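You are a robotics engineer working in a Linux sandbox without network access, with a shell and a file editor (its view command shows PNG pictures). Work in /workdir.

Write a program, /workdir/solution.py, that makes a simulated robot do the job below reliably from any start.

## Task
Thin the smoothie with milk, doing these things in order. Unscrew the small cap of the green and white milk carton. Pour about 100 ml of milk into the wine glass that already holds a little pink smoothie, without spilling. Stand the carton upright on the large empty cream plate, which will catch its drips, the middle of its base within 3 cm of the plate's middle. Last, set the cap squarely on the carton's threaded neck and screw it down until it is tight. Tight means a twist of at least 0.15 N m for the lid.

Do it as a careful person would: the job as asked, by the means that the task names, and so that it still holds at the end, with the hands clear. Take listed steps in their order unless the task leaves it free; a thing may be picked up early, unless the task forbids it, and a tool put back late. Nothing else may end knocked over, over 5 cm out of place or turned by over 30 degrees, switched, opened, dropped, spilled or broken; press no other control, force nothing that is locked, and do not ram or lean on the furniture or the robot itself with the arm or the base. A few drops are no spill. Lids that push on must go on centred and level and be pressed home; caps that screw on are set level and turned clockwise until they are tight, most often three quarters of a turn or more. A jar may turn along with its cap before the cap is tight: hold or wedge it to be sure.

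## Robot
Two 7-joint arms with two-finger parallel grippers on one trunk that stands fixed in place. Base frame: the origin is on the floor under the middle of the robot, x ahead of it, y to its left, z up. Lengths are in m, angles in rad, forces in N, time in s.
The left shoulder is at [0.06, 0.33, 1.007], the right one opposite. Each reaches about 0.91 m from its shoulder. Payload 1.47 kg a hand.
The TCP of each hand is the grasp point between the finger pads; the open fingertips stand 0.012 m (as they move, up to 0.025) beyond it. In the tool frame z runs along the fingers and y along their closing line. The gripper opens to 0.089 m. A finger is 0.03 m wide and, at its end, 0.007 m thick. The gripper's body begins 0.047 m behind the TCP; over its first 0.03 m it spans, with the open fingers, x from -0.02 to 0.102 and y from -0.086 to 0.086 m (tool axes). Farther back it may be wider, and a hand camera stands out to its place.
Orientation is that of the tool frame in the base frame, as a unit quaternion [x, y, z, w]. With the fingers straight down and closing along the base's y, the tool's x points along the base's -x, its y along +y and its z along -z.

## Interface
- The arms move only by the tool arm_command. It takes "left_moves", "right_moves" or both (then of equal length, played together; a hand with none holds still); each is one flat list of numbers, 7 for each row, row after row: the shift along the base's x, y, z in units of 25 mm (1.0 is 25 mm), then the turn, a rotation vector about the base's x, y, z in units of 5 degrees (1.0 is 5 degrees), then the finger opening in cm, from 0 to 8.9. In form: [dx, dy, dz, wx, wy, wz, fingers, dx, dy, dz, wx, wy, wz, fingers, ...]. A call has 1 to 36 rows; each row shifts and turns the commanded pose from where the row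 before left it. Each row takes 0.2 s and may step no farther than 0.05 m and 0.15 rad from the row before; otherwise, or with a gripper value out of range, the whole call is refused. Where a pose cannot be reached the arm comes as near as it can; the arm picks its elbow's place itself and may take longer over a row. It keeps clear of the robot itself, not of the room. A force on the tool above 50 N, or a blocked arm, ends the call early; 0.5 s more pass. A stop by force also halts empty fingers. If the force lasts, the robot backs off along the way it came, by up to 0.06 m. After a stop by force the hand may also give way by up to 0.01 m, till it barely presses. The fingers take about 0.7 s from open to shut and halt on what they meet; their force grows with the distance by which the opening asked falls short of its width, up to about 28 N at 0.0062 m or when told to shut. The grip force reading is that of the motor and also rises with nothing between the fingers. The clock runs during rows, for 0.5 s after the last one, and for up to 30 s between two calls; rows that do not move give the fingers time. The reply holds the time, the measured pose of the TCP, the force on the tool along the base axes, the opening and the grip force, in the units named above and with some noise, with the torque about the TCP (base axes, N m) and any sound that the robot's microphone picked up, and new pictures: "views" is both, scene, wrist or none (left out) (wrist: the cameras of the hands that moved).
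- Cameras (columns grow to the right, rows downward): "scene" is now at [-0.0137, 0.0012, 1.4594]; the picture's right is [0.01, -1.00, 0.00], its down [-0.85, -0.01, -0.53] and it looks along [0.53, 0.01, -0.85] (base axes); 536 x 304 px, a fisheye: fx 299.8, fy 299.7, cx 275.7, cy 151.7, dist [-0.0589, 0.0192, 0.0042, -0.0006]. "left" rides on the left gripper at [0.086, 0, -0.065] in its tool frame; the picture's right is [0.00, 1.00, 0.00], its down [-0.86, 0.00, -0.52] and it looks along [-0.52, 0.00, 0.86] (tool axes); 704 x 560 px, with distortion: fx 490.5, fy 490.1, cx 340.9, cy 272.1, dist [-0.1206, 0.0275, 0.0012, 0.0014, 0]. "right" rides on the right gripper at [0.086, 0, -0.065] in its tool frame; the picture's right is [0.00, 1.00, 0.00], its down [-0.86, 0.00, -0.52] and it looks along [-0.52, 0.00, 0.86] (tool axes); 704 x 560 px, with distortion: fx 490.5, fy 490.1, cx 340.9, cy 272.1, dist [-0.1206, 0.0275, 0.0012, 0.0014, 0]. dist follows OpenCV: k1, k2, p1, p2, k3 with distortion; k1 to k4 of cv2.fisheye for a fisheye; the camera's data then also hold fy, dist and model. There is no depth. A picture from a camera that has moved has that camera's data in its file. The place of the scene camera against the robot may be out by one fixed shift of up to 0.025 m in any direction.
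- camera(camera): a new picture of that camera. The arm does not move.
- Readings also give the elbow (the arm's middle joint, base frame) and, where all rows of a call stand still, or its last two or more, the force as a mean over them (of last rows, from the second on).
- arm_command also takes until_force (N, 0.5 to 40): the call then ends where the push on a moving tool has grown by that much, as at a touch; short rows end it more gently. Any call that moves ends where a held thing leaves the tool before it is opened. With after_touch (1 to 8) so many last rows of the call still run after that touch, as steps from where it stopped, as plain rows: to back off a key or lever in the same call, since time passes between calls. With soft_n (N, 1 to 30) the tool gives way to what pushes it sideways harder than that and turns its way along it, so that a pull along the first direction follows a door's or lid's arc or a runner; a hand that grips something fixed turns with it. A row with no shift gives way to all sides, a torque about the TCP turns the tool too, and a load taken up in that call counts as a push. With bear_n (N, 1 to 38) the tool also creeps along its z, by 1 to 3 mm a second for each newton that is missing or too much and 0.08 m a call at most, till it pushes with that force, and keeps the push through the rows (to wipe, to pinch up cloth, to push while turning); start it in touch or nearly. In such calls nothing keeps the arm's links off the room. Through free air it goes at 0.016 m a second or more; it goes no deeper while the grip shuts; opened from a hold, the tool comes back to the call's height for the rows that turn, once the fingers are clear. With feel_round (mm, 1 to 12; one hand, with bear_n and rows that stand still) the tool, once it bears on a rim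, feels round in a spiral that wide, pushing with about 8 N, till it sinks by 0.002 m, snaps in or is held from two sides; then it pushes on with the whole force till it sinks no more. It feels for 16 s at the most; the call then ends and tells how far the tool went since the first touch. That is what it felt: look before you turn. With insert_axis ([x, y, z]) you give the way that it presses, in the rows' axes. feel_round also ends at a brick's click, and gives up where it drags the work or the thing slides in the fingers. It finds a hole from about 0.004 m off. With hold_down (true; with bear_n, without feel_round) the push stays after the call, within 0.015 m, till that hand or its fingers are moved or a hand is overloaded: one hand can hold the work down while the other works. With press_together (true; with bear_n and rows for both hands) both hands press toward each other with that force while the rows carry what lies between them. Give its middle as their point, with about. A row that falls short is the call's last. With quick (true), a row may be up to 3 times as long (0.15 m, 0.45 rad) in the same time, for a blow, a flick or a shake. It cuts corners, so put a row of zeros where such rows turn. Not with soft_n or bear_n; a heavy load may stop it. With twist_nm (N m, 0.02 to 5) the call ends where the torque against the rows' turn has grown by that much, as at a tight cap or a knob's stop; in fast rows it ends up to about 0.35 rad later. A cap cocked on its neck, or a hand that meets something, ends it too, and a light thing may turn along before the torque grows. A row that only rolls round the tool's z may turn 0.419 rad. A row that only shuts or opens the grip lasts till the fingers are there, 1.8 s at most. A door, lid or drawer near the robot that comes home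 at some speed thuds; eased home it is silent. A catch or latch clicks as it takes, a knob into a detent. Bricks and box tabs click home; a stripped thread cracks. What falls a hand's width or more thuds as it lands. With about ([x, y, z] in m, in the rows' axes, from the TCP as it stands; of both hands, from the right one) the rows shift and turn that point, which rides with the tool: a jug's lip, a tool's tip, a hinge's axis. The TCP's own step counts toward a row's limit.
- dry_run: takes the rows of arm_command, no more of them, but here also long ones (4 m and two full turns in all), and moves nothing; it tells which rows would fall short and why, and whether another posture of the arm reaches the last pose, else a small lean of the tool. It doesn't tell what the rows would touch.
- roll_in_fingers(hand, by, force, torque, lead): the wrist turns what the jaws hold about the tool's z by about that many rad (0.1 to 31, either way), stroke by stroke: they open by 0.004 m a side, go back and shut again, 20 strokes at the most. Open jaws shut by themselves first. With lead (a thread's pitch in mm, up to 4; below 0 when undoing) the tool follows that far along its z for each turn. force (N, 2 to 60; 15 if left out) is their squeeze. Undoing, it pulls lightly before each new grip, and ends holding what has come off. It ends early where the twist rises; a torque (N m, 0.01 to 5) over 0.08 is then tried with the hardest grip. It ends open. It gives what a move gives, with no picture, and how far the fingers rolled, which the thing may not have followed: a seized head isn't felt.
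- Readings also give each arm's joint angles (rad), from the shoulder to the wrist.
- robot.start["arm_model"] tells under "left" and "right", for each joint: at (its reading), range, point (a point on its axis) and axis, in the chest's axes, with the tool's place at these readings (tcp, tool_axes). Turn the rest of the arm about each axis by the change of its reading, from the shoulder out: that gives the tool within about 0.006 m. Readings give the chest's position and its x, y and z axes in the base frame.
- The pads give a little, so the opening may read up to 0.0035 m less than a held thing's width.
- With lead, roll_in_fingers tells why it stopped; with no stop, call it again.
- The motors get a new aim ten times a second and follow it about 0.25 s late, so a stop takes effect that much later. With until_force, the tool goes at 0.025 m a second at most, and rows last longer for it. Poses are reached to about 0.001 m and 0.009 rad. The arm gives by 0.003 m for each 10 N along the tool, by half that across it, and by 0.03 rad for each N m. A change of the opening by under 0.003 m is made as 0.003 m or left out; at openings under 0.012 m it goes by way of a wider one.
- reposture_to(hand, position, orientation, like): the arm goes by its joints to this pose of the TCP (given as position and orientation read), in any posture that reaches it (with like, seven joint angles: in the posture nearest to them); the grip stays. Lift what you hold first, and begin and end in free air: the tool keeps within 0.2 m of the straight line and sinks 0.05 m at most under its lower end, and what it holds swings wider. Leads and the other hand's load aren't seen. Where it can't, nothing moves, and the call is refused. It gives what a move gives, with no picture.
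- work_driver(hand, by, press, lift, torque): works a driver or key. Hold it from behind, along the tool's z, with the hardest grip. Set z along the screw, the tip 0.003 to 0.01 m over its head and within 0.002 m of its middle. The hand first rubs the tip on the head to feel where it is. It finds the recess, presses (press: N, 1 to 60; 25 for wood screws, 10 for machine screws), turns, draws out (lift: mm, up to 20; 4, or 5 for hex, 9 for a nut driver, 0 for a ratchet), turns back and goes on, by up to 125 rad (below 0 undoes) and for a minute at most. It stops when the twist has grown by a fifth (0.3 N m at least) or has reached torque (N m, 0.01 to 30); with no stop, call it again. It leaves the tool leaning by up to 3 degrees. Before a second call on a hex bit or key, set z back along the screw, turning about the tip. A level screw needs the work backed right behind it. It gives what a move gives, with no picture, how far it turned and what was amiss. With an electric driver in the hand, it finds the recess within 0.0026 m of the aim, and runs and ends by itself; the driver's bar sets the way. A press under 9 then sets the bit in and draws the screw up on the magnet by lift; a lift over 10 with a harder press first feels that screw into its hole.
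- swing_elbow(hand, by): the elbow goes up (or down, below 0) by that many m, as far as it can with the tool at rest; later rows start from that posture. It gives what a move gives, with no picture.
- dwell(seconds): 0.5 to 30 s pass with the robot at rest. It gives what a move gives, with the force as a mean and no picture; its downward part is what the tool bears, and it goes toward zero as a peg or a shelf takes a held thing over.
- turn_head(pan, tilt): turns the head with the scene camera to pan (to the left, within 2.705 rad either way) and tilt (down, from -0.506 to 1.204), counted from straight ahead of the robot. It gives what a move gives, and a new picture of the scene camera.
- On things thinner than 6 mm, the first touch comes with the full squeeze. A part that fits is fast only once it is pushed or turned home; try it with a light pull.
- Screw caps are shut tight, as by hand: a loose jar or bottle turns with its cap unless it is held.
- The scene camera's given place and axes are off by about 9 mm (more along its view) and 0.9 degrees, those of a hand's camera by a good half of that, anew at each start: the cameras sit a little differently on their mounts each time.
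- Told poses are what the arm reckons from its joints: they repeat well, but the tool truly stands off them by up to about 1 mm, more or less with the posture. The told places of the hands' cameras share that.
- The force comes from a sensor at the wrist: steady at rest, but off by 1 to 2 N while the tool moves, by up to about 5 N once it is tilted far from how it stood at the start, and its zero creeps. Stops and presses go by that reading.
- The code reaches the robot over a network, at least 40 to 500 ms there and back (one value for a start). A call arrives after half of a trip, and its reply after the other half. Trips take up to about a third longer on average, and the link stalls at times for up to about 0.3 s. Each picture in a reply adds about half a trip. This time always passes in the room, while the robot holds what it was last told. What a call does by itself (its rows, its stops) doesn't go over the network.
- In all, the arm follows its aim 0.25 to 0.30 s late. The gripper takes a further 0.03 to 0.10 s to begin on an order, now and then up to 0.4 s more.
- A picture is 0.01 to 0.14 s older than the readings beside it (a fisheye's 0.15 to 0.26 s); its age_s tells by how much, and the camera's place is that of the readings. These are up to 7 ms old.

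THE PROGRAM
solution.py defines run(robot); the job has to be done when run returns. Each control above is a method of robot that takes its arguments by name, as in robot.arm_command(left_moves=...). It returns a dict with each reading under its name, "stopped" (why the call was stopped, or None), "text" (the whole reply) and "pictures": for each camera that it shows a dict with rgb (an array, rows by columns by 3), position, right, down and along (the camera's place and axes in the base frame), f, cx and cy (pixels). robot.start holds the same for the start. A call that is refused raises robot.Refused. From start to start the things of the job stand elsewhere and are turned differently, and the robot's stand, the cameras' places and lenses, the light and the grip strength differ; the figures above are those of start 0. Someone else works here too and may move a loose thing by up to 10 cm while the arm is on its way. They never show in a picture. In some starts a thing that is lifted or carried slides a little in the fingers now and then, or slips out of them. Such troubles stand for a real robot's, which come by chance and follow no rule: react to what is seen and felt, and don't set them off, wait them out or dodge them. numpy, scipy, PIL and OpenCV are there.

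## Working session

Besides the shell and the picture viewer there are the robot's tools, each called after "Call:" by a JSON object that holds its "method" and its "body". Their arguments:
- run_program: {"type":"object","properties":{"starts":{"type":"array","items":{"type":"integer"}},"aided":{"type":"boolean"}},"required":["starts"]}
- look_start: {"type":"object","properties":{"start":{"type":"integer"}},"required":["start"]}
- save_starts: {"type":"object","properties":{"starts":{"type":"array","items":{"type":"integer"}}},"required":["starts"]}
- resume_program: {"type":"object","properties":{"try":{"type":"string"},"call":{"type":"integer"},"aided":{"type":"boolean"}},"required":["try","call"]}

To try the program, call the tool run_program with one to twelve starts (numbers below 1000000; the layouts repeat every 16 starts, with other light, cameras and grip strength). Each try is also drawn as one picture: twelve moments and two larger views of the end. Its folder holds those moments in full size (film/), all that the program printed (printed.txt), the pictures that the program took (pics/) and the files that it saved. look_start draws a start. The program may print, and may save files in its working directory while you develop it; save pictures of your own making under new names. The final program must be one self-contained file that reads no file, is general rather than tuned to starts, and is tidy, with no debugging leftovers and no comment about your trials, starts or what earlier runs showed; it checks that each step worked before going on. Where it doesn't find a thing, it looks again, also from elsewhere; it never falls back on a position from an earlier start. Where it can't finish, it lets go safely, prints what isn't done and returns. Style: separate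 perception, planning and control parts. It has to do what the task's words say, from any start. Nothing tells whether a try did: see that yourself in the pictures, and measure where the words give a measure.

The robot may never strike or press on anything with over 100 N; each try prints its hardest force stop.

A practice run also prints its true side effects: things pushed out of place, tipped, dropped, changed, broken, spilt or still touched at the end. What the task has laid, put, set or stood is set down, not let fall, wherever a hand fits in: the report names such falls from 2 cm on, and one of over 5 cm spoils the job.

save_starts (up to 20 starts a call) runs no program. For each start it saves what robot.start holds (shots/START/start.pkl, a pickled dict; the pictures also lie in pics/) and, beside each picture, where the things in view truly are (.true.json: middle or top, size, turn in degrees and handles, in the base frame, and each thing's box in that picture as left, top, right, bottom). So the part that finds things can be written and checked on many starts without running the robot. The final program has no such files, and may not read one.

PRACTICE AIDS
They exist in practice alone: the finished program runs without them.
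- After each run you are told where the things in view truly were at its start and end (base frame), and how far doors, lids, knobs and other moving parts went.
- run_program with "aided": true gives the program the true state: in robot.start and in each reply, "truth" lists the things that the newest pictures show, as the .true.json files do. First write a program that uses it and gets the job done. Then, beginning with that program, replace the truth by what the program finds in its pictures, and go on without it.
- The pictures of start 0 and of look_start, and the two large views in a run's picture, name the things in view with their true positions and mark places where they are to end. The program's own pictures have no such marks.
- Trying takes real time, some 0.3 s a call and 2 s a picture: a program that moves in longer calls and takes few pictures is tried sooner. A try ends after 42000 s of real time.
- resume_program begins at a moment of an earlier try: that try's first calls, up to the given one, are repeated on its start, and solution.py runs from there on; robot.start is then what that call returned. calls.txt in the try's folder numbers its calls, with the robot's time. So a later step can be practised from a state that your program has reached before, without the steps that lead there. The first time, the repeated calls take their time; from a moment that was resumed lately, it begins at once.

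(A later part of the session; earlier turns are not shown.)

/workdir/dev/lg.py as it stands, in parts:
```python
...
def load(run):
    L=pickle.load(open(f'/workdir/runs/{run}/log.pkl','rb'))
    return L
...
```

Call:
{"method": "run_program", "body": {"starts": [0,1,2,4,5,6,7,8,10,11,12,13]}}

```text
start 0: the program ran to its end; ended at 263 s after 143 calls; force stops 0; side effects: none; picture: runs/009_start0/film.png
truly, at the start (base frame, m): long life milk carton middle [0.659, -0.075, 0.861], turned 97.0 degrees; wine glass middle [0.861, 0.124, 0.86], turned 54.0 degrees; side plate middle [0.51, 0.201, 0.77], turned -116.0 degrees; lid middle [0.659, -0.075, 0.961], turned 97.0 degrees
truly, at the end (base frame, m): long life milk carton middle [0.505, 0.2, 0.868], turned -166.0 degrees; wine glass middle [0.861, 0.124, 0.86], turned 54.0 degrees; side plate middle [0.51, 0.201, 0.77], turned -116.0 degrees; lid middle [0.505, 0.2, 0.967], turned -93.0 degrees; sponge middle [0.705, 0.375, 0.776]; paper straw middle [0.823, 0.386, 0.868], turned -84.0 degrees; paper straw middle [0.795, 0.435, 0.868], turned 145.0 degrees
DEV touch 0.9523825544497864 [ 0.4704 -0.1067  0.9538]
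DEV hold [ 0.0001  0.0002 -0.0001] -0.0037494859709147816
DEV weigh before [3.61, -3.44, -4.63] 361.38613861386136
DEV hold [ 0.0002  0.0002 -0.0001] -0.0020657696606828195
DEV hold [ 0.0002  0.0002 -0.0001] -0.0018980067531775122
DEV pour 127.1 tilt 88.6 seen -2.4100277297815795 weighed 30 flow 0.0
DEV pour 128.3 tilt 89.9 seen -3.1990729464176946 weighed 30 flow 0.0
DEV pour 129.5 tilt 91.2 seen -3.1990729464176946 weighed 30 flow 0.0
DEV pour 130.7 tilt 92.5 seen -5.523773053316959 weighed 10 flow 0.0
DEV pour 131.7 tilt 93.8 seen -4.755912998409598 weighed 50 flow 10.0
DEV pour 132.7 tilt 93.8 seen 6.704498896119093 weighed 40 flow 2.2
DEV pour 134.1 tilt 95.1 seen 21.087306802122217 weighed 59 flow 10.3
DEV pour 135.1 tilt 95.1 seen 30.697083208133403 weighed 59 flow 9.6
DEV pour 136.1 tilt 95.1 seen 52.11525909353386 weighed 69 flow 21.4
DEV pour 137.2 tilt 95.1 seen 56.36333573522347 weighed 50 flow 3.9
DEV pour 138.4 tilt 96.2 seen 64.96265944092994 weighed 89 flow 7.2
DEV pour 139.4 tilt 96.5 seen 80.34941276493892 weighed 109 flow 15.4
DEV poured 89.32219151084193 108.91089108910889
DEV pour 145.8 tilt 95.4 seen 96.08078773387557 weighed 99 flow 8.4
DEV poured 94.95290924036404 19.80198019801982
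DEV weigh after [3.59, -3.46, -3.37] 92.70052564902164
DEV hold [-0.0116  0.0004 -0.0029] 0.056574789278920505
Trying again: the carton slid in the fingers.
DEV hold [0.0029 0.0004 0.0093] 0.015800722485662746
DEV hold [0.0029 0.0004 0.0093] 0.01591293618514002
DEV weigh after [3.58, -3.56, -3.61] 74.80549779592532
DEV hold [0.0029 0.0004 0.0094] 0.0170172374453813
DEV hold [0.0029 0.0004 0.0094] 0.01694101060867871
DEV hold [-0.0011  0.001  -0.004 ] 7.504423138653605e-05
DEV seated [0.0001 0.0009 0.001 ]
DEV lift 0.0031213956686556577
DEV final Carton(flange=array([0.5045, 0.1999, 0.9593]), yaw=np.float64(0.2567302396763927)) [0.5084 0.2008 0.7799]
Done: about 95 ml poured, the carton stands on the plate, and its cap is tight.
DEV wall 4047

start 1: the program ran to its end; ended at 283 s after 116 calls; force stops 0; side effects: none; picture: runs/009_start1/film.png
truly, at the start (base frame, m): long life milk carton middle [0.518, -0.283, 0.861], turned 137.0 degrees; wine glass middle [0.813, 0.037, 0.86], turned 27.0 degrees; side plate middle [0.459, 0.347, 0.77], turned 8.0 degrees; lid middle [0.518, -0.283, 0.961], turned 137.0 degrees
truly, at the end (base frame, m): long life milk carton middle [0.46, 0.346, 0.868], turned -155.0 degrees; wine glass middle [0.813, 0.037, 0.86], turned 27.0 degrees; side plate middle [0.459, 0.347, 0.77], turned 8.0 degrees; lid middle [0.46, 0.346, 0.967], turned -81.0 degrees; sponge middle [0.655, 0.325, 0.776]; paper straw middle [0.745, 0.385, 0.868], turned 145.0 degrees; paper straw middle [0.752, 0.391, 0.868], turned 134.0 degrees; paper straw middle [0.772, 0.336, 0.868], turned -84.0 degrees; paper straw middle [0.785, 0.34, 0.868], turned -50.0 degrees; paper straw middle [0.792, 0.346, 0.868], turned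 -37.0 degrees; paper straw middle [0.792, 0.387, 0.868], turned 48.0 degrees; glass of straws middle [0.769, 0.366, 0.835], turned -90.0 degrees; paper straw middle [0.797, 0.353, 0.868], turned -26.0 degrees; paper straw middle [0.798, 0.376, 0.868], turned 15.0 degrees; paper straw middle [0.8, 0.362, 0.868], turned -14.0 degrees
DEV touch 0.9520825544497864 [ 0.4722 -0.1049  0.9513]
DEV hold [0.0002 0.0002 0.0002] -0.004862227084289398
DEV weigh before [1.0, 0.15, -3.71] 282.17821782178214
DEV hold [0.0003 0.0002 0.0002] -0.004234602816835226
DEV hold [0.0003 0.0002 0.0002] -0.004040220773004336
DEV pour 141.3 tilt 91.3 seen -0.7901914348340794 weighed -10 flow 0.0
DEV pour 143.2 tilt 92.6 seen -0.7901914348340794 weighed 20 flow 0.0
DEV pour 145.1 tilt 93.9 seen -3.8802715953479487 weighed 10 flow 0.0
DEV pour 147.0 tilt 95.2 seen -3.1182891724910644 weighed -20 flow 0.4
DEV pour 148.6 tilt 96.5 seen 17.96779545197407 weighed 30 flow 13.2
DEV pour 150.3 tilt 96.5 seen 27.31904198187726 weighed 40 flow 5.5
DEV pour 151.9 tilt 97.5 seen 53.50426845032562 weighed 20 flow 16.4
DEV pour 153.6 tilt 97.5 seen 68.49538168893396 weighed 40 flow 8.8
DEV pour 155.3 tilt 97.5 seen 85.03227010313361 weighed 69 flow 9.7
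DEV poured 90.64534312842966 99.00990099009901
DEV weigh after [1.01, 0.05, -2.6] 89.52036853004772
DEV hold [0.0002 0.0002 0.0002] -0.004643860769449411
DEV hold [0.0002 0.0002 0.0002] -0.004595328291973845
DEV hold [-0.006   0.0006 -0.0011] -0.013711974899117803
DEV seated [ 0.0002 -0.0002  0.0088]
DEV lift 0.0032865157725645577
DEV final Carton(flange=array([0.462 , 0.3458, 0.9571]), yaw=np.float64(0.44471645461661735)) [0.4614 0.3467 0.7768]
Done: about 91 ml poured, the carton stands on the plate, and its cap is tight.
DEV wall 3834

start 2: the program ran to its end; ended at 193 s after 113 calls; force stops 0; side effects: milk/cap is still touched; picture: runs/009_start2/film.png
truly, at the start (base frame, m): long life milk carton middle [0.409, -0.088, 0.861], turned -164.0 degrees; wine glass middle [0.78, 0.011, 0.86], turned -101.0 degrees; side plate middle [0.387, 0.136, 0.77], turned -100.0 degrees; lid middle [0.409, -0.088, 0.961], turned -164.0 degrees
truly, at the end (base frame, m): long life milk carton middle [0.387, 0.134, 0.868], turned -160.0 degrees; wine glass middle [0.78, 0.011, 0.86], turned -101.0 degrees; side plate middle [0.387, 0.136, 0.77], turned -100.0 degrees; lid middle [0.386, 0.133, 1.029], turned 166.0 degrees; sponge middle [0.605, 0.275, 0.776]; glass of straws middle [0.719, 0.316, 0.835], turned -90.0 degrees
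DEV touch 0.9516825544497863 [ 0.4604 -0.1096  0.9521]
DEV hold [0.     0.0001 0.    ] 0.001051677643772926
DEV weigh before [0.3, 2.09, -1.89] 371.2871287128713
DEV hold [ 0.0001  0.0001 -0.    ] 0.0018835923946129065
DEV hold [ 0.0001  0.0001 -0.0001] 0.0016070134966150486
DEV pour 124.7 tilt 88.2 seen 3.322897549382828 weighed -10 flow 3.0
DEV pour 125.9 tilt 89.5 seen 4.166646691608102 weighed 0 flow 0.7
DEV pour 127.2 tilt 90.8 seen -1.6214183845953547 weighed -30 flow 0.0
DEV pour 128.5 tilt 92.1 seen 4.166646691608102 weighed -10 flow 4.5
DEV pour 129.6 tilt 93.1 seen 15.590431281214064 weighed 0 flow 10.4
DEV pour 130.7 tilt 93.1 seen 28.82797624116897 weighed 20 flow 12.0
DEV pour 131.8 tilt 93.1 seen 39.77560849521833 weighed 0 flow 10.0
DEV pour 132.8 tilt 93.1 seen 42.84182231776467 weighed 30 flow 3.1
DEV pour 134.2 tilt 94.4 seen 59.708995230260925 weighed 69 flow 12.0
DEV pour 135.2 tilt 94.4 seen 68.36930617487124 weighed 59 flow 8.7
DEV pour 136.3 tilt 94.4 seen 90.61173396811566 weighed 69 flow 20.2
DEV poured 87.23701053049628 79.20792079207922
DEV pour 142.6 tilt 93.3 seen 92.86787226172343 weighed 117 flow 5.6
DEV poured 96.24765227192306 49.504950495049506
DEV weigh after [0.53, 1.94, -1.03] 89.4867689549915
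DEV hold [-0.0058  0.0003 -0.0009] 0.031694719503098163
DEV hold [-0.0059  0.0003 -0.0009] 0.03066316937184082
DEV hold [-0.0032 -0.0001 -0.0014] -0.0027427455459977557
Stopped: the cap is not in the hand. Not done: screw the cap down, check the carton with the hands clear.
DEV wall 3935

start 4: the program ran to its end; ended at 241 s after 129 calls; force stops 0; side effects: none; picture: runs/009_start4/film.png
truly, at the start (base frame, m): long life milk carton middle [0.585, -0.069, 0.861], turned 151.0 degrees; wine glass middle [0.71, -0.006, 0.86], turned -135.0 degrees; side plate middle [0.528, 0.343, 0.77], turned 88.0 degrees; lid middle [0.585, -0.069, 0.961], turned 151.0 degrees
truly, at the end (base frame, m): long life milk carton middle [0.526, 0.345, 0.868], turned -160.0 degrees; wine glass middle [0.71, -0.006, 0.86], turned -135.0 degrees; side plate middle [0.528, 0.343, 0.77], turned 88.0 degrees; lid middle [0.526, 0.345, 0.967], turned -80.0 degrees; sponge middle [0.705, 0.325, 0.776]; paper straw middle [0.795, 0.385, 0.868], turned 145.0 degrees; paper straw middle [0.802, 0.391, 0.868], turned 134.0 degrees; paper straw middle [0.822, 0.336, 0.868], turned -84.0 degrees; paper straw middle [0.835, 0.339, 0.868], turned -50.0 degrees; paper straw middle [0.842, 0.346, 0.868], turned -37.0 degrees; paper straw middle [0.842, 0.387, 0.868], turned 48.0 degrees; paper straw middle [0.847, 0.353, 0.868], turned -26.0 degrees; glass of straws middle [0.819, 0.366, 0.835], turned -90.0 degrees; paper straw middle [0.848, 0.376, 0.868], turned 15.0 degrees; paper straw middle [0.85, 0.362, 0.868], turned -14.0 degrees
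DEV touch 0.9519825544497864 [ 0.4713 -0.11    0.9517]
DEV hold [ 0.      0.0001 -0.0001] -0.0011431809844868496
DEV weigh before [0.35, -0.31, -4.1] 410.89108910891093
DEV hold [0.0001 0.0001 0.    ] 0.0009573951512741292
DEV hold [0.0001 0.0001 0.    ] 0.0012059330528277163
DEV pour 123.5 tilt 86.8 seen -0.8209179303142592 weighed 50 flow 4.5
DEV pour 124.7 tilt 87.8 seen -0.8209179303142592 weighed 30 flow 0.0
DEV pour 125.9 tilt 89.1 seen 0.0 weighed -10 flow 0.7
DEV pour 126.9 tilt 90.4 seen 0.0 weighed 10 flow 0.0
DEV pour 128.1 tilt 91.7 seen -1.6345976260830335 weighed 40 flow 0.0
DEV pour 129.3 tilt 93.0 seen 8.507753913367507 weighed 0 flow 8.5
DEV pour 130.3 tilt 93.2 seen 15.67575047473245 weighed 10 flow 7.2
DEV pour 131.3 tilt 93.7 seen 18.448298420537252 weighed 40 flow 2.8
DEV pour 132.3 tilt 95.0 seen 31.92094319275556 weighed 20 flow 13.5
DEV pour 133.3 tilt 95.0 seen 51.403649095745195 weighed 69 flow 19.5
DEV pour 134.3 tilt 95.0 seen 63.18058719450315 weighed 59 flow 11.8
DEV pour 135.3 tilt 95.0 seen 73.01219360519305 weighed 50 flow 9.8
DEV pour 136.3 tilt 95.0 seen 78.5527310454856 weighed 89 flow 5.5
DEV pour 137.3 tilt 95.0 seen 85.27258297859578 weighed 119 flow 6.7
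DEV pour 138.3 tilt 95.0 seen 95.40595992150865 weighed 99 flow 10.1
DEV poured 97.6633189895903 89.10891089108911
DEV weigh after [0.45, -0.05, -3.06] 96.53531720971088
DEV hold [ 0.      0.0001 -0.0001] 0.00042748752327893103
DEV hold [ 0.0001  0.0002 -0.    ] 0.0012661180321810325
DEV hold [-0.0026  0.0002 -0.    ] 0.0020335543897049544
DEV seated [-0.0001 -0.      0.004 ]
DEV lift 0.0030551796405525744
DEV final Carton(flange=array([0.5256, 0.3444, 0.9572]), yaw=np.float64(0.35256853390006915)) [0.5274 0.3426 0.7778]
Done: about 98 ml poured, the carton stands on the plate, and its cap is tight.
DEV wall 3896

start 5: the program ran to its end; ended at 255 s after 137 calls; force stops 0; side effects: none; picture: runs/009_start5/film.png
truly, at the start (base frame, m): long life milk carton middle [0.433, -0.31, 0.861], turned 81.0 degrees; wine glass middle [0.771, -0.079, 0.86], turned -161.0 degrees; side plate middle [0.499, 0.056, 0.77], turned -49.0 degrees; lid middle [0.433, -0.31, 0.961], turned 81.0 degrees
truly, at the end (base frame, m): long life milk carton middle [0.499, 0.057, 0.868], turned -174.0 degrees; wine glass middle [0.771, -0.079, 0.86], turned -161.0 degrees; side plate middle [0.499, 0.056, 0.77], turned -49.0 degrees; lid middle [0.499, 0.057, 0.967], turned -117.0 degrees; sponge middle [0.605, 0.275, 0.776]; paper straw middle [0.722, 0.286, 0.868], turned -84.0 degrees; paper straw middle [0.735, 0.29, 0.868], turned -50.0 degrees; paper straw middle [0.695, 0.335, 0.868], turned 145.0 degrees; paper straw middle [0.742, 0.296, 0.868], turned -37.0 degrees; paper straw middle [0.702, 0.341, 0.868], turned 134.0 degrees; paper straw middle [0.747, 0.304, 0.868], turned -26.0 degrees; paper straw middle [0.75, 0.312, 0.868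], turned -14.0 degrees; shot glass of chia seeds middle [0.679, -0.208, 0.798], turned -90.0 degrees; glass of straws middle [0.719, 0.316, 0.835], turned -90.0 degrees; paper straw middle [0.748, 0.326, 0.868], turned 15.0 degrees; paper straw middle [0.742, 0.337, 0.868], turned 48.0 degrees
DEV touch 0.9511825544497864 [ 0.4617 -0.1139  0.9515]
DEV hold [0.0001 0.     0.    ] -0.0033370891111400096
DEV weigh before [0.4, 0.8, -3.64] 341.5841584158416
DEV hold [ 0.0001  0.     -0.    ] -0.002712140469232857
DEV hold [ 0.0001 -0.     -0.    ] -0.002550013220512834
DEV pour 121.1 tilt 89.2 seen 0.0 weighed 50 flow 5.6
DEV pour 122.3 tilt 90.0 seen -0.8060696489039173 weighed 0 flow 0.0
DEV pour 123.5 tilt 91.3 seen -0.8060696489039173 weighed 20 flow 0.0
DEV pour 124.6 tilt 92.6 seen -4.729485219760853 weighed 30 flow 0.0
DEV pour 125.8 tilt 93.9 seen 6.6765222500981825 weighed 30 flow 9.5
DEV pour 126.7 tilt 93.9 seen 12.786703864161089 weighed 20 flow 6.8
DEV pour 127.7 tilt 94.5 seen 18.2216745700045 weighed 20 flow 5.4
DEV pour 129.5 tilt 95.3 seen 28.645357574120005 weighed 50 flow 5.8
DEV pour 131.2 tilt 96.0 seen 48.80589714250936 weighed 109 flow 20.7
DEV poured 50.90632023549741 118.81188118811879
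DEV pour 137.4 tilt 95.3 seen 57.26985772846866 weighed 81 flow 6.4
DEV pour 138.4 tilt 95.9 seen 63.71190689173036 weighed 91 flow 6.4
DEV pour 139.3 tilt 96.4 seen 71.32616798264944 weighed 81 flow 8.5
DEV pour 140.3 tilt 96.4 seen 77.94059747551555 weighed 61 flow 6.6
DEV pour 141.2 tilt 96.4 seen 83.51175381063742 weighed 91 flow 6.2
DEV pour 142.2 tilt 96.4 seen 91.3749551853452 weighed 81 flow 7.9
DEV poured 89.12652517039992 29.702970297029687
DEV pour 148.1 tilt 95.3 seen 92.50118971443496 weighed 139 flow 5.6
DEV poured 90.25146777411696 39.60396039603964
DEV weigh after [0.05, 0.8, -2.43] 89.1265251704004
DEV hold [ 0.0001  0.     -0.    ] -0.003403826752925652
DEV hold [0.0001 0.0001 0.    ] -0.003333307097544673
DEV hold [-0.0028  0.0005  0.0008] -0.004994763367534959
DEV seated [-0.0001 -0.0004  0.0076]
DEV lift 0.002834707683458726
DEV final Carton(flange=array([0.5   , 0.0569, 0.9578]), yaw=np.float64(0.10201203312647071)) [0.5    0.055  0.7777]
Done: about 90 ml poured, the carton stands on the plate, and its cap is tight.
DEV wall 4205

start 6: the program ran to its end; ended at 143 s after 61 calls; force stops 0; side effects: milk/cap is still touched; picture: runs/009_start6/film.png
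truly, at the start (base frame, m): long life milk carton middle [0.603, -0.206, 0.861], turned 178.0 degrees; wine glass middle [0.793, 0.138, 0.86], turned 0.0 degrees; side plate middle [0.52, 0.177, 0.77], turned 116.0 degrees; lid middle [0.603, -0.206, 0.961], turned 178.0 degrees
truly, at the end (base frame, m): long life milk carton middle [0.48, -0.117, 0.861], turned 169.0 degrees; wine glass middle [0.793, 0.138, 0.86], turned 0.0 degrees; side plate middle [0.52, 0.177, 0.77], turned 116.0 degrees; lid middle [0.735, 0.259, 1.063], turned -149.0 degrees; paper straw middle [0.795, 0.335, 0.868], turned 145.0 degrees; paper straw middle [0.822, 0.286, 0.868], turned -84.0 degrees; paper straw middle [0.835, 0.29, 0.868], turned -50.0 degrees; paper straw middle [0.842, 0.296, 0.868], turned -37.0 degrees; paper straw middle [0.847, 0.304, 0.868], turned -26.0 degrees; paper straw middle [0.85, 0.312, 0.868], turned -14.0 degrees; paper straw middle [0.842, 0.337, 0.868], turned 48.0 degrees; paper straw middle [0.848, 0.326, 0.868], turned 15.0 degrees; glass of straws middle [0.819, 0.316, 0.835], turned -90.0 degrees; sponge middle [0.705, 0.275, 0.776]; wine glass middle [0.725, -0.345, 0.86], turned -90.0 degrees; shot glass of chia seeds middle [0.779, -0.208, 0.798], turned -90.0 degrees
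DEV touch 0.9519825544497864 [ 0.4692 -0.1097  0.9515]
DEV hold [ 0.0001  0.0001 -0.0001] -7.404731547687519e-05
DEV weigh before [0.09, -0.73, -4.4] 272.27722772277224
Trying again: the carton is not seen in the hand.
Stopped: the right hand did not get to its place (it fell short). Not done: pour the milk, stand the carton on the plate, screw the cap down, check the carton with the hands clear.
DEV wall 253

start 7: the program ran to its end; ended at 3519 s after 4292 calls; force stops 0; side effects: milk is still touched; milk/cap is still touched; picture: runs/009_start7/film.png
truly, at the start (base frame, m): long life milk carton middle [0.481, -0.241, 0.861], turned -74.0 degrees; wine glass middle [0.811, 0.104, 0.86], turned -124.0 degrees; side plate middle [0.508, 0.267, 0.77], turned 166.0 degrees; lid middle [0.481, -0.241, 0.961], turned -74.0 degrees
truly, at the end (base frame, m): long life milk carton middle [0.412, -0.099, 1.632], turned -10.0 degrees; wine glass middle [0.811, 0.104, 0.86], turned -124.0 degrees; side plate middle [0.508, 0.267, 0.77], turned 166.0 degrees; lid middle [0.45, 0.393, 1.146], turned 31.0 degrees
DEV touch 0.9518825544497863 [ 0.4649 -0.1091  0.9522]
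DEV hold [-0.     -0.     -0.0002] -0.005189126085926219
DEV weigh before [1.79, -0.75, -4.88] 361.38613861386136
DEV hold [-0.0078  0.0001 -0.0022] 0.10692109703615776
Trying again: the carton slid in the fingers.
DEV hold [ 0.0001 -0.0001  0.0012] -0.005634284187704571
DEV hold [-0.0004 -0.      0.0003] -0.01686939542741989
DEV weigh before [1.71, -1.08, -5.03] 361.38613861386136
DEV hold [-0.0056 -0.      0.0005] 0.09378973619376887
Trying again: the carton slid in the fingers.
DEV hold [-0.001  -0.      0.0008] -0.01120784953323685
DEV hold [-0.0011  0.      0.0005] -0.014704959165152192
DEV weigh before [1.72, -0.62, -4.92] 361.38613861386136
DEV hold [-0.0085 -0.      0.0002] 0.06470766804594816
DEV hold [-0.0079 -0.      0.0014] 0.08020328291600329
DEV pour 181.4 tilt 88.6 seen -0.20732785227744926 weighed 30 flow 0.0
DEV pour 182.4 tilt 89.9 seen -0.20732785227744926 weighed 20 flow 0.0
DEV pour 183.7 tilt 91.2 seen -7.991307770651382 weighed 20 flow 0.0
DEV pour 184.8 tilt 92.5 seen -7.991307770651382 weighed 40 flow 2.4
DEV pour 186.0 tilt 93.8 seen 11.736693870896833 weighed 59 flow 16.5
DEV pour 186.9 tilt 93.8 seen 22.767798868274983 weighed 99 flow 44.0
DEV poured 37.43790845505616 59.40594059405946
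DEV pour 192.8 tilt 93.1 seen 44.57713211598853 weighed 57 flow 7.1
DEV pour 193.8 tilt 93.5 seen 50.8480092284414 weighed 37 flow 6.3
DEV pour 194.7 tilt 94.2 seen 57.21840947885701 weighed 47 flow 7.1
DEV pour 195.7 tilt 94.7 seen 65.83596328262539 weighed 77 flow 8.6
DEV pour 196.6 tilt 94.7 seen 75.69635102591565 weighed 107 flow 11.0
DEV pour 197.5 tilt 94.7 seen 82.37176067601722 weighed 87 flow 7.4
DEV pour 198.5 tilt 94.7 seen 87.98376373641806 weighed 97 flow 5.6
DEV pour 199.4 tilt 94.7 seen 98.12468678120422 weighed 97 flow 11.3
DEV poured 93.61441081297099 49.504950495049506
DEV weigh after [1.48, -1.03, -3.7] 91.35929053304142
DEV hold [-0.0085 -0.      0.0003] 0.06588542310022041
Trying again: the carton is not seen in the hand.
Stopped: the right hand felt nothing under it. Not done: stand the carton on the plate, screw the cap down, check the carton with the hands clear.
Not all could be set down: the right hand did not get to its place (it fell short).
DEV wall 8681

start 8: the program ran to its end; ended at 247 s after 127 calls; force stops 0; side effects: none; picture: runs/009_start8/film.png
truly, at the start (base frame, m): long life milk carton middle [0.411, -0.163, 0.861], turned 128.0 degrees; wine glass middle [0.77, 0.199, 0.86], turned -86.0 degrees; side plate middle [0.481, 0.088, 0.77], turned 90.0 degrees; lid middle [0.411, -0.163, 0.961], turned 128.0 degrees
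truly, at the end (base frame, m): long life milk carton middle [0.481, 0.086, 0.868], turned -171.0 degrees; wine glass middle [0.77, 0.199, 0.86], turned -86.0 degrees; side plate middle [0.481, 0.088, 0.77], turned 90.0 degrees; lid middle [0.481, 0.086, 0.967], turned -100.0 degrees; sponge middle [0.655, 0.325, 0.776]
DEV touch 0.9520825544497864 [ 0.4672 -0.1115  0.953 ]
DEV hold [0. 0. 0.] -0.0008839334564255419
DEV weigh before [-2.14, 0.24, -3.84] 391.08910891089107
DEV hold [ 0.0001  0.     -0.    ] -4.7208068914838e-05
DEV hold [ 0.0001  0.     -0.    ] -4.9339892146697565e-05
DEV pour 125.9 tilt 87.5 seen -1.6088269384293619 weighed 0 flow 0.0
DEV pour 126.9 tilt 88.8 seen -1.6088269384293619 weighed -10 flow 0.0
DEV pour 128.1 tilt 90.1 seen -1.6088269384293619 weighed -10 flow 0.0
DEV pour 129.1 tilt 91.4 seen 0.0 weighed -20 flow 1.6
DEV pour 130.3 tilt 92.7 seen 4.98527244037194 weighed -10 flow 4.2
DEV pour 131.3 tilt 93.8 seen 11.034833931854449 weighed 30 flow 6.0
DEV pour 132.5 tilt 94.5 seen 30.638455890761964 weighed 10 flow 16.3
DEV pour 133.7 tilt 94.5 seen 37.581064773592345 weighed 50 flow 5.8
DEV pour 134.7 tilt 95.2 seen 45.74458832063862 weighed 40 flow 8.2
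DEV pour 135.7 tilt 95.5 seen 58.40878179914089 weighed 40 flow 12.7
DEV pour 136.7 tilt 95.5 seen 70.31026028450871 weighed 59 flow 11.9
DEV pour 137.7 tilt 95.5 seen 79.1306929172686 weighed 59 flow 8.8
DEV pour 138.7 tilt 95.5 seen 83.59549158944668 weighed 59 flow 4.5
DEV pour 139.8 tilt 95.5 seen 91.46055876142216 weighed 79 flow 7.2
DEV poured 90.33607866518487 79.20792079207924
DEV weigh after [-2.2, 0.21, -2.88] 90.33607866518487
DEV hold [ 0. -0.  0.] -0.0003996712885685379
DEV hold [ 0. -0.  0.] -0.0006218101923814761
DEV hold [-0.0016  0.0002  0.0003] 0.0008115366737717196
DEV seated [ 0.0009 -0.0003  0.0072]
DEV lift 0.002729894415195444
DEV final Carton(flange=array([0.4809, 0.0864, 0.9588]), yaw=np.float64(0.1599181325802703)) [0.4811 0.0876 0.7788]
Done: about 90 ml poured, the carton stands on the plate, and its cap is tight.
DEV wall 3350

start 10: the program ran to its end; ended at 242 s after 127 calls; force stops 0; side effects: none; picture: runs/009_start10/film.png
truly, at the start (base frame, m): long life milk carton middle [0.551, -0.115, 0.861], turned 148.0 degrees; wine glass middle [0.762, 0.178, 0.86], turned -61.0 degrees; side plate middle [0.428, 0.224, 0.77], turned -168.0 degrees; lid middle [0.551, -0.115, 0.961], turned 148.0 degrees
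truly, at the end (base frame, m): long life milk carton middle [0.428, 0.224, 0.868], turned -159.0 degrees; wine glass middle [0.762, 0.178, 0.86], turned -61.0 degrees; side plate middle [0.428, 0.224, 0.77], turned -168.0 degrees; lid middle [0.428, 0.224, 0.967], turned -99.0 degrees; sponge middle [0.605, 0.325, 0.776]; paper straw middle [0.695, 0.385, 0.868], turned 145.0 degrees; paper straw middle [0.722, 0.336, 0.868], turned -84.0 degrees; paper straw middle [0.702, 0.391, 0.868], turned 134.0 degrees; paper straw middle [0.735, 0.34, 0.868], turned -50.0 degrees; paper straw middle [0.742, 0.346, 0.868], turned -37.0 degrees; paper straw middle [0.747, 0.354, 0.868], turned -26.0 degrees; glass of straws middle [0.719, 0.366, 0.835], turned -90.0 degrees; paper straw middle [0.75, 0.362, 0.868], turned -14.0 degrees; paper straw middle [0.742, 0.387, 0.868], turned 48.0 degrees; paper straw middle [0.748, 0.376, 0.868], turned 15.0 degrees
DEV touch 0.9517825544497863 [ 0.4689 -0.1131  0.9519]
DEV hold [ 0.0001 -0.      0.    ] -0.000977633837557327
DEV weigh before [1.58, 0.54, -5.56] 381.1881188118812
DEV hold [ 0.0001  0.     -0.    ] -0.00019390412155976015
DEV hold [ 0.0001  0.     -0.    ] -0.0002299354606504446
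DEV pour 128.0 tilt 87.9 seen -1.5912813656887956 weighed -10 flow 0.0
DEV pour 129.5 tilt 89.2 seen -0.7992115214635521 weighed -30 flow 0.5
DEV pour 131.0 tilt 90.5 seen -1.5912813656887956 weighed -59 flow 0.0
DEV pour 132.2 tilt 91.8 seen -5.445646770404689 weighed -50 flow 0.0
DEV pour 133.7 tilt 93.1 seen -1.5912813656887956 weighed -59 flow 2.6
DEV pour 134.9 tilt 94.4 seen 16.29121656172685 weighed 20 flow 14.9
DEV pour 136.2 tilt 94.4 seen 24.65384721127388 weighed -10 flow 6.4
DEV pour 137.4 tilt 95.0 seen 34.35563931480096 weighed 0 flow 8.1
DEV pour 138.7 tilt 95.3 seen 53.8345729413739 weighed 20 flow 15.0
DEV pour 140.0 tilt 95.3 seen 67.7762710068585 weighed 20 flow 10.7
DEV pour 141.2 tilt 95.3 seen 75.43740248815779 weighed 20 flow 6.4
DEV pour 142.5 tilt 95.3 seen 86.5688566376873 weighed 30 flow 8.6
DEV poured 89.942564497392 108.91089108910889
DEV pour 149.4 tilt 94.2 seen 95.57100097791366 weighed 50 flow 5.1
DEV poured 93.31550510447858 -49.504950495049506
DEV weigh after [1.14, 0.58, -4.71] 92.18983994771618
DEV hold [ 0. -0. -0.] -0.0008905881756013019
DEV hold [ 0. -0. -0.] -0.000889988944000262
DEV hold [-0.0027 -0.0002  0.0003] -0.00023734269199530788
DEV seated [0.0011 0.0002 0.0024]
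DEV lift 0.002961622676860176
DEV final Carton(flange=array([0.4278, 0.2228, 0.9579]), yaw=np.float64(0.368318859704207)) [0.4283 0.2233 0.7779]
Done: about 93 ml poured, the carton stands on the plate, and its cap is tight.
DEV wall 4097

start 11: the program ran to its end; ended at 246 s after 123 calls; force stops 0; side effects: none; picture: runs/009_start11/film.png
truly, at the start (base frame, m): long life milk carton middle [0.526, 0.074, 0.861], turned -56.0 degrees; wine glass middle [0.648, 0.056, 0.86], turned -8.0 degrees; side plate middle [0.488, 0.257, 0.77], turned -100.0 degrees; lid middle [0.526, 0.074, 0.961], turned -56.0 degrees
truly, at the end (base frame, m): long life milk carton middle [0.487, 0.257, 0.868], turned 19.0 degrees; wine glass middle [0.648, 0.056, 0.86], turned -8.0 degrees; side plate middle [0.488, 0.257, 0.77], turned -100.0 degrees; lid middle [0.487, 0.257, 0.967], turned 87.0 degrees; sponge middle [0.655, 0.325, 0.776]; paper straw middle [0.745, 0.385, 0.868], turned 145.0 degrees; paper straw middle [0.772, 0.336, 0.868], turned -84.0 degrees; paper straw middle [0.752, 0.391, 0.868], turned 134.0 degrees; paper straw middle [0.785, 0.34, 0.868], turned -50.0 degrees; paper straw middle [0.792, 0.346, 0.868], turned -37.0 degrees; paper straw middle [0.797, 0.353, 0.868], turned -26.0 degrees; glass of straws middle [0.769, 0.366, 0.835], turned -90.0 degrees; paper straw middle [0.8, 0.362, 0.868], turned -14.0 degrees; paper straw middle [0.792, 0.387, 0.868], turned 48.0 degrees; paper straw middle [0.798, 0.376, 0.868], turned 15.0 degrees
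DEV touch 0.9527825544497863 [ 0.4673 -0.1085  0.9532]
DEV hold [-0.      0.0001 -0.0001] -0.0033561320632882826
DEV weigh before [-0.32, -0.06, -2.23] 311.8811881188119
DEV hold [ 0.      0.0001 -0.0001] -0.0021299580431455504
DEV hold [ 0.0001  0.0001 -0.0001] -0.0020550275170629372
DEV pour 119.9 tilt 90.3 seen -2.4291791964392693 weighed 0 flow 0.0
DEV pour 120.8 tilt 91.6 seen -1.6266516765139278 weighed 20 flow 0.9
DEV pour 122.0 tilt 92.9 seen -1.6266516765139278 weighed -20 flow 0.0
DEV pour 123.2 tilt 94.2 seen -5.568061382037122 weighed 0 flow 0.0
DEV pour 124.3 tilt 95.5 seen -7.848346806153438 weighed 20 flow 0.0
DEV pour 125.3 tilt 96.8 seen 6.743206140806907 weighed 20 flow 14.6
DEV pour 126.2 tilt 96.8 seen 23.097813647505482 weighed 40 flow 18.2
DEV pour 127.2 tilt 96.8 seen 33.81137016379277 weighed 59 flow 10.7
DEV pour 128.2 tilt 96.8 seen 41.89064528891821 weighed 79 flow 8.1
DEV pour 129.2 tilt 97.1 seen 47.0652650613667 weighed 69 flow 5.2
DEV pour 130.3 tilt 98.3 seen 63.03549351454246 weighed 89 flow 14.5
DEV pour 131.3 tilt 98.3 seen 69.56280859425364 weighed 89 flow 6.5
DEV pour 132.2 tilt 98.7 seen 87.34922824030961 weighed 69 flow 19.8
DEV poured 92.98043610343622 128.7128712871287
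DEV weigh after [-0.21, -0.56, -1.02] 91.85464587976463
DEV hold [ 0.      0.0001 -0.0001] -0.0026701564557593837
DEV hold [0.0001 0.0001 0.    ] -0.000900788883107378
DEV hold [-0.0028  0.0006 -0.0007] 0.002027149840458548
DEV seated [ 0.0002 -0.0002  0.007 ]
DEV lift 0.0025974626897431463
DEV final Carton(flange=array([0.4872, 0.2579, 0.9589]), yaw=np.float64(0.3237642919465948)) [0.488  0.2573 0.7783]
Done: about 93 ml poured, the carton stands on the plate, and its cap is tight.
DEV wall 3523

start 12: the program ran to its end; ended at 299 s after 135 calls; force stops 0; side effects: none; picture: runs/009_start12/film.png
truly, at the start (base frame, m): long life milk carton middle [0.339, -0.134, 0.861], turned 76.0 degrees; wine glass middle [0.737, 0.078, 0.86], turned 15.0 degrees; side plate middle [0.465, 0.085, 0.77], turned -11.0 degrees; lid middle [0.339, -0.134, 0.961], turned 76.0 degrees
truly, at the end (base frame, m): long life milk carton middle [0.466, 0.085, 0.868], turned 10.0 degrees; wine glass middle [0.737, 0.078, 0.86], turned 15.0 degrees; side plate middle [0.465, 0.085, 0.77], turned -11.0 degrees; lid middle [0.466, 0.085, 0.967], turned 76.0 degrees; sponge middle [0.605, 0.275, 0.776]; paper straw middle [0.722, 0.286, 0.868], turned -84.0 degrees; paper straw middle [0.695, 0.335, 0.868], turned 145.0 degrees; paper straw middle [0.735, 0.29, 0.868], turned -50.0 degrees; paper straw middle [0.702, 0.341, 0.868], turned 134.0 degrees; paper straw middle [0.742, 0.296, 0.868], turned -37.0 degrees; paper straw middle [0.747, 0.304, 0.868], turned -26.0 degrees; paper straw middle [0.75, 0.312, 0.868], turned -14.0 degrees; glass of straws middle [0.719, 0.316, 0.835], turned -90.0 degrees; paper straw middle [0.748, 0.326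, 0.868], turned 15.0 degrees
DEV touch 0.9514825544497864 [ 0.4741 -0.1129  0.952 ]
DEV hold [0.     0.0001 0.    ] 0.0013232217083026176
DEV weigh before [3.03, 0.91, -8.48] 371.28712871287127
DEV hold [0.0001 0.0001 0.    ] 0.002269564215527273
DEV hold [ 0.  0. -0.] 0.002078511336948721
DEV pour 143.2 tilt 88.2 seen -0.8030839360714348 weighed -20 flow 0.0
DEV pour 145.0 tilt 89.5 seen 0.0 weighed 30 flow 0.4
DEV pour 147.0 tilt 90.8 seen -3.169512193916761 weighed 10 flow 0.0
DEV pour 149.1 tilt 92.1 seen -0.8030839360714348 weighed 30 flow 1.1
DEV pour 151.2 tilt 93.4 seen 13.643662949019399 weighed 20 flow 6.9
DEV pour 153.1 tilt 93.9 seen 32.481817849256544 weighed 40 flow 9.9
DEV pour 154.9 tilt 93.9 seen 55.03282369701494 weighed 50 flow 12.5
DEV pour 156.7 tilt 93.9 seen 56.096148622052986 weighed 50 flow 0.6
DEV pour 158.8 tilt 95.2 seen 72.2999170516482 weighed 109 flow 7.7
DEV pour 160.6 tilt 95.2 seen 90.11895763641515 weighed 99 flow 9.9
DEV poured 98.00485405314821 89.10891089108915
DEV weigh after [2.81, 1.04, -7.85] 98.00485405314821
DEV hold [-0.0066  0.0001 -0.001 ] 0.05463138980125657
DEV hold [-0.0089  0.0002 -0.0012] 0.08680198446906072
Trying again: the carton slid in the fingers.
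DEV hold [-0.0007 -0.0001  0.0007] -0.0028349645287176544
DEV hold [-0.0008 -0.0001  0.0004] -0.0066068131427737655
DEV weigh after [2.83, 1.06, -7.66] 86.7468963294964
DEV hold [-0.0009 -0.0001  0.0004] -0.007255213917446889
DEV hold [-0.0007 -0.0001  0.0009] -0.0014691240984736737
DEV hold [-0.0026  0.0005  0.0009] -0.006622420916157651
DEV seated [ 0.0001 -0.0004 -0.0002]
DEV lift 0.003095873955359596
DEV final Carton(flange=array([0.4659, 0.0852, 0.9577]), yaw=np.float64(0.17188674279822455)) [0.4645 0.085  0.7759]
Done: about 98 ml poured, the carton stands on the plate, and its cap is tight.
DEV wall 4194

start 13: the program ran to its end; ended at 266 s after 121 calls; force stops 0; side effects: none; picture: runs/009_start13/film.png
truly, at the start (base frame, m): long life milk carton middle [0.554, -0.149, 0.861], turned 82.0 degrees; wine glass middle [0.755, -0.072, 0.86], turned -116.0 degrees; side plate middle [0.508, 0.057, 0.77], turned 144.0 degrees; lid middle [0.554, -0.149, 0.961], turned 82.0 degrees
truly, at the end (base frame, m): long life milk carton middle [0.508, 0.054, 0.868], turned -175.0 degrees; wine glass middle [0.755, -0.072, 0.86], turned -116.0 degrees; side plate middle [0.508, 0.057, 0.77], turned 144.0 degrees; lid middle [0.508, 0.054, 0.967], turned -113.0 degrees; sponge middle [0.655, 0.275, 0.776]; paper straw middle [0.772, 0.286, 0.868], turned -84.0 degrees; paper straw middle [0.745, 0.335, 0.868], turned 145.0 degrees; paper straw middle [0.785, 0.29, 0.868], turned -50.0 degrees; paper straw middle [0.752, 0.341, 0.868], turned 134.0 degrees
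DEV touch 0.9519825544497864 [ 0.4634 -0.1114  0.9523]
DEV hold [ 0. -0. -0.] 0.00015939607541860386
DEV weigh before [0.34, 0.07, -3.89] 341.58415841584156
DEV hold [ 0.0001 -0.     -0.    ] 0.0008609759387538707
DEV hold [ 0.0001 -0.     -0.0001] 0.0005884511996532263
DEV pour 135.8 tilt 89.2 seen 1.6648117394131792 weighed 10 flow 1.4
DEV pour 137.3 tilt 90.5 seen 1.6648117394131792 weighed 0 flow 0.0
DEV pour 138.8 tilt 91.8 seen 1.6648117394131792 weighed -10 flow 0.0
DEV pour 140.5 tilt 93.1 seen -3.2487425160582166 weighed 30 flow 0.0
DEV pour 142.2 tilt 94.4 seen 0.8298623976857117 weighed 0 flow 2.4
DEV pour 143.9 tilt 95.7 seen 21.30323623085669 weighed 20 flow 12.0
DEV pour 145.4 tilt 95.7 seen 45.16622481445153 weighed 20 flow 15.9
DEV pour 146.8 tilt 95.7 seen 56.79664569489062 weighed 40 flow 8.3
DEV pour 148.3 tilt 96.0 seen 67.60771175400785 weighed 40 flow 7.2
DEV pour 149.8 tilt 96.1 seen 77.52504511972832 weighed 59 flow 6.6
DEV pour 151.2 tilt 96.1 seen 92.11358418898963 weighed 79 flow 10.4
DEV poured 92.11358418898963 99.00990099009901
DEV weigh after [0.25, 0.01, -3.18] 92.11358418898963
DEV hold [ 0. -0. -0.] 0.00034603089232929996
DEV hold [ 0. -0. -0.] 0.0006995791484631467
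DEV hold [-0.0019 -0.0002  0.0005] 0.0010935436544432372
DEV seated [-0.0004  0.0006  0.0081]
DEV lift 0.0027961565918960263
DEV final Carton(flange=array([0.507 , 0.0526, 0.9584]), yaw=np.float64(0.08052777879708188)) [0.5078 0.0551 0.7788]
Done: about 92 ml poured, the carton stands on the plate, and its cap is tight.
DEV wall 3889
```

```bash
cd /workdir/dev; ls -la ../runs/009_start7/ ../runs/009_start6 | head -30; cat > calls.py <<'P'
import sys
from lg import *
L=load(sys.argv[1]); a=int(sys.argv[2]) if len(sys.argv)>2 else 0; b=int(sys.argv[3]) if len(sys.argv)>3 else 10**9
h=sys.argv[4] if len(sys.argv)>4 else 'right'
for i,e in list(enumerate(L))[a:b]:
    r=e['reply']
    if h+'_position' in r: print(i,e['call'][:7],e['tag'][-44:],r['time_s'],r[h+'_position'],r[h+'_ft_force'],r[h+'_finger_gap'],r[h+'_grasp_force'],r[h+'_joint angles'],(r['stopped'] or '')[:60] if 'stopped' in r else '')
    else: print(i,e['call'],e['tag'],e['kw'].get('camera'),e['text'][:200])
P
python3 calls.py 009_start6 40
```

```text
../runs/009_start6:
total 9880
drwxr-xr-x  4 agent agent    4096 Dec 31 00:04 .
drwxr-xr-x 21 agent agent    4096 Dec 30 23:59 ..
-rw-r--r--  1 agent agent    1283 Jan  1  1970 calls.txt
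drwxr-xr-x  2 agent agent    4096 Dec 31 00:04 film
-rw-r--r--  1 agent agent 1375803 Jan  1  1970 film.png
-rw-r--r--  1 agent agent 8644750 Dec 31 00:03 log.pkl
drwxr-xr-x  2 agent agent    4096 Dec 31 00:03 pics
-rw-r--r--  1 agent agent     413 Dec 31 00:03 printed.txt
-rw-r--r--  1 agent agent   66776 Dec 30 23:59 solution.py

../runs/009_start7/:
total 45044
drwxr-xr-x  4 agent agent     4096 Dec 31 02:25 .
drwxr-xr-x 21 agent agent     4096 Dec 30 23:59 ..
-rw-r--r--  1 agent agent   109097 Jan  1  1970 calls.txt
drwxr-xr-x  2 agent agent     4096 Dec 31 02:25 film
-rw-r--r--  1 agent agent  1053152 Jan  1  1970 film.png
-rw-r--r--  1 agent agent 44866767 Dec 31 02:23 log.pkl
drwxr-xr-x  2 agent agent     4096 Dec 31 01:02 pics
-rw-r--r--  1 agent agent     2286 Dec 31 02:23 printed.txt
-rw-r--r--  1 agent agent    66776 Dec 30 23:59 solution.py
40 camera unscrew left 
41 arm_com unscrew 109.1 [0.4605, -0.1079, 0.849] [-0.8, -0.7, -1.0] 0.0588 12.7 [-0.08, 0.812, 1.005, 2.62, -2.337, 2.073, 2.698] 
42 arm_com pour/watch_glass 112.3 [0.4605, -0.1078, 0.849] [-1.1, -1.7, 0.1] 0.0588 12.5 [-0.08, 0.812, 1.005, 2.62, -2.337, 2.073, 2.698] 
43 camera pour/watch_glass left 
44 arm_com pour/lift_carton 114.4 [0.4603, -0.108, 0.8742] [0.2, -0.7, -4.4] 0.0588 13.0 [-0.154, 0.728, 1.101, 2.649, -2.29, 2.021, 2.669] 
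45 camera pour/lift_carton/check_hold right 
46 dwell pour 117.0 [0.4604, -0.1079, 0.874] [0.1, -0.7, -4.4] 0.0588 12.4 [-0.154, 0.73, 1.1, 2.649, -2.29, 2.021, 2.669] 
47 arm_com pour 120.3 [0.4605, -0.1085, 1.0691] [-0.1, -1.1, -4.4] 0.0601 14.6 [-1.105, 0.611, 2.187, 2.681, -2.079, 1.717, 1.168] 
48 arm_com pour 123.8 [0.758, 0.0416, 1.0685] [0.1, -0.9, -4.2] 0.0588 14.0 [0.143, 0.958, 0.958, 1.332, -2.41, 1.415, 0.848] 
49 camera pour/check_hold right 
50 arm_com rest_carton/set_on_spot/back_to_spot 125.2 [0.7579, 0.0421, 1.0689] [0.0, -1.2, -4.5] 0.0588 14.1 [0.133, 0.974, 0.986, 1.332, -2.429, 1.428, 0.841] 
51 arm_com rest_carton/set_on_spot/back_to_spot 128.5 [0.4704, -0.11, 1.0694] [0.1, -1.2, -4.3] 0.0588 13.9 [-1.168, 0.567, 2.204, 2.665, -2.084, 1.649, 1.175] 
52 camera rest_carton/set_on_spot/back_to_spot right 
53 arm_com rest_carton/set_on_spot/back_to_spot/carry 132.0 [0.4661, -0.11, 0.9096] [2.2, -8.4, 20.8] 0.0601 18.1 [-0.188, 0.546, 1.154, 2.663, -2.21, 1.901, 2.642] 
54 camera let_go/release_carton/set_on_spot/set_down right 
55 arm_com let_go/release_carton/set_on_spot/set_down 133.7 [0.4666, -0.1108, 0.9072] [0.1, -1.0, -4.6] 0.0584 13.4 [-0.178, 0.548, 1.138, 2.663, -2.211, 1.902, 2.644] stopped in row 3 (right hand): the force on the tool changed
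56 arm_com let_go/release_carton/set_on_spot/set_down 135.8 [0.4663, -0.1098, 0.9045] [0.1, -1.2, -4.6] 0.0584 13.6 [-0.169, 0.559, 1.131, 2.66, -2.215, 1.908, 2.662] stopped in row 7 (right hand): the force on the tool changed
57 arm_com let_go/release_carton/set_on_spot/set_down 137.3 [0.4663, -0.1098, 0.9045] [0.1, -1.2, -4.3] 0.0584 13.4 [-0.169, 0.555, 1.131, 2.66, -2.213, 1.904, 2.653] stopped in row 4 (right hand): the force on the tool changed
58 arm_com let_go/release_carton/set_on_spot/set_down 138.4 [0.4658, -0.1093, 0.9045] [0.0, -1.0, -1.2] 0.0732 0.1 [-0.162, 0.557, 1.127, 2.66, -2.211, 1.908, 2.648] 
59 arm_com let_go/release_carton 139.6 [0.4658, -0.1094, 0.9044] [0.2, -1.0, -1.2] 0.0888 0.0 [-0.162, 0.557, 1.127, 2.66, -2.211, 1.908, 2.648] 
60 arm_com let_go/release_carton 141.1 [0.4366, -0.1049, 0.9035] [0.1, -0.8, -1.2] 0.0888 0.1 [-0.11, 0.571, 1.169, 2.691, -2.122, 1.976, 2.679] 
61 arm_com let_go/release_carton 143.0 [0.4363, -0.1047, 1.0622] [0.0, -1.1, -1.1] 0.0888 0.1 [-0.983, 0.646, 2.152, 2.728, -2.068, 1.855, 2.199] 
```

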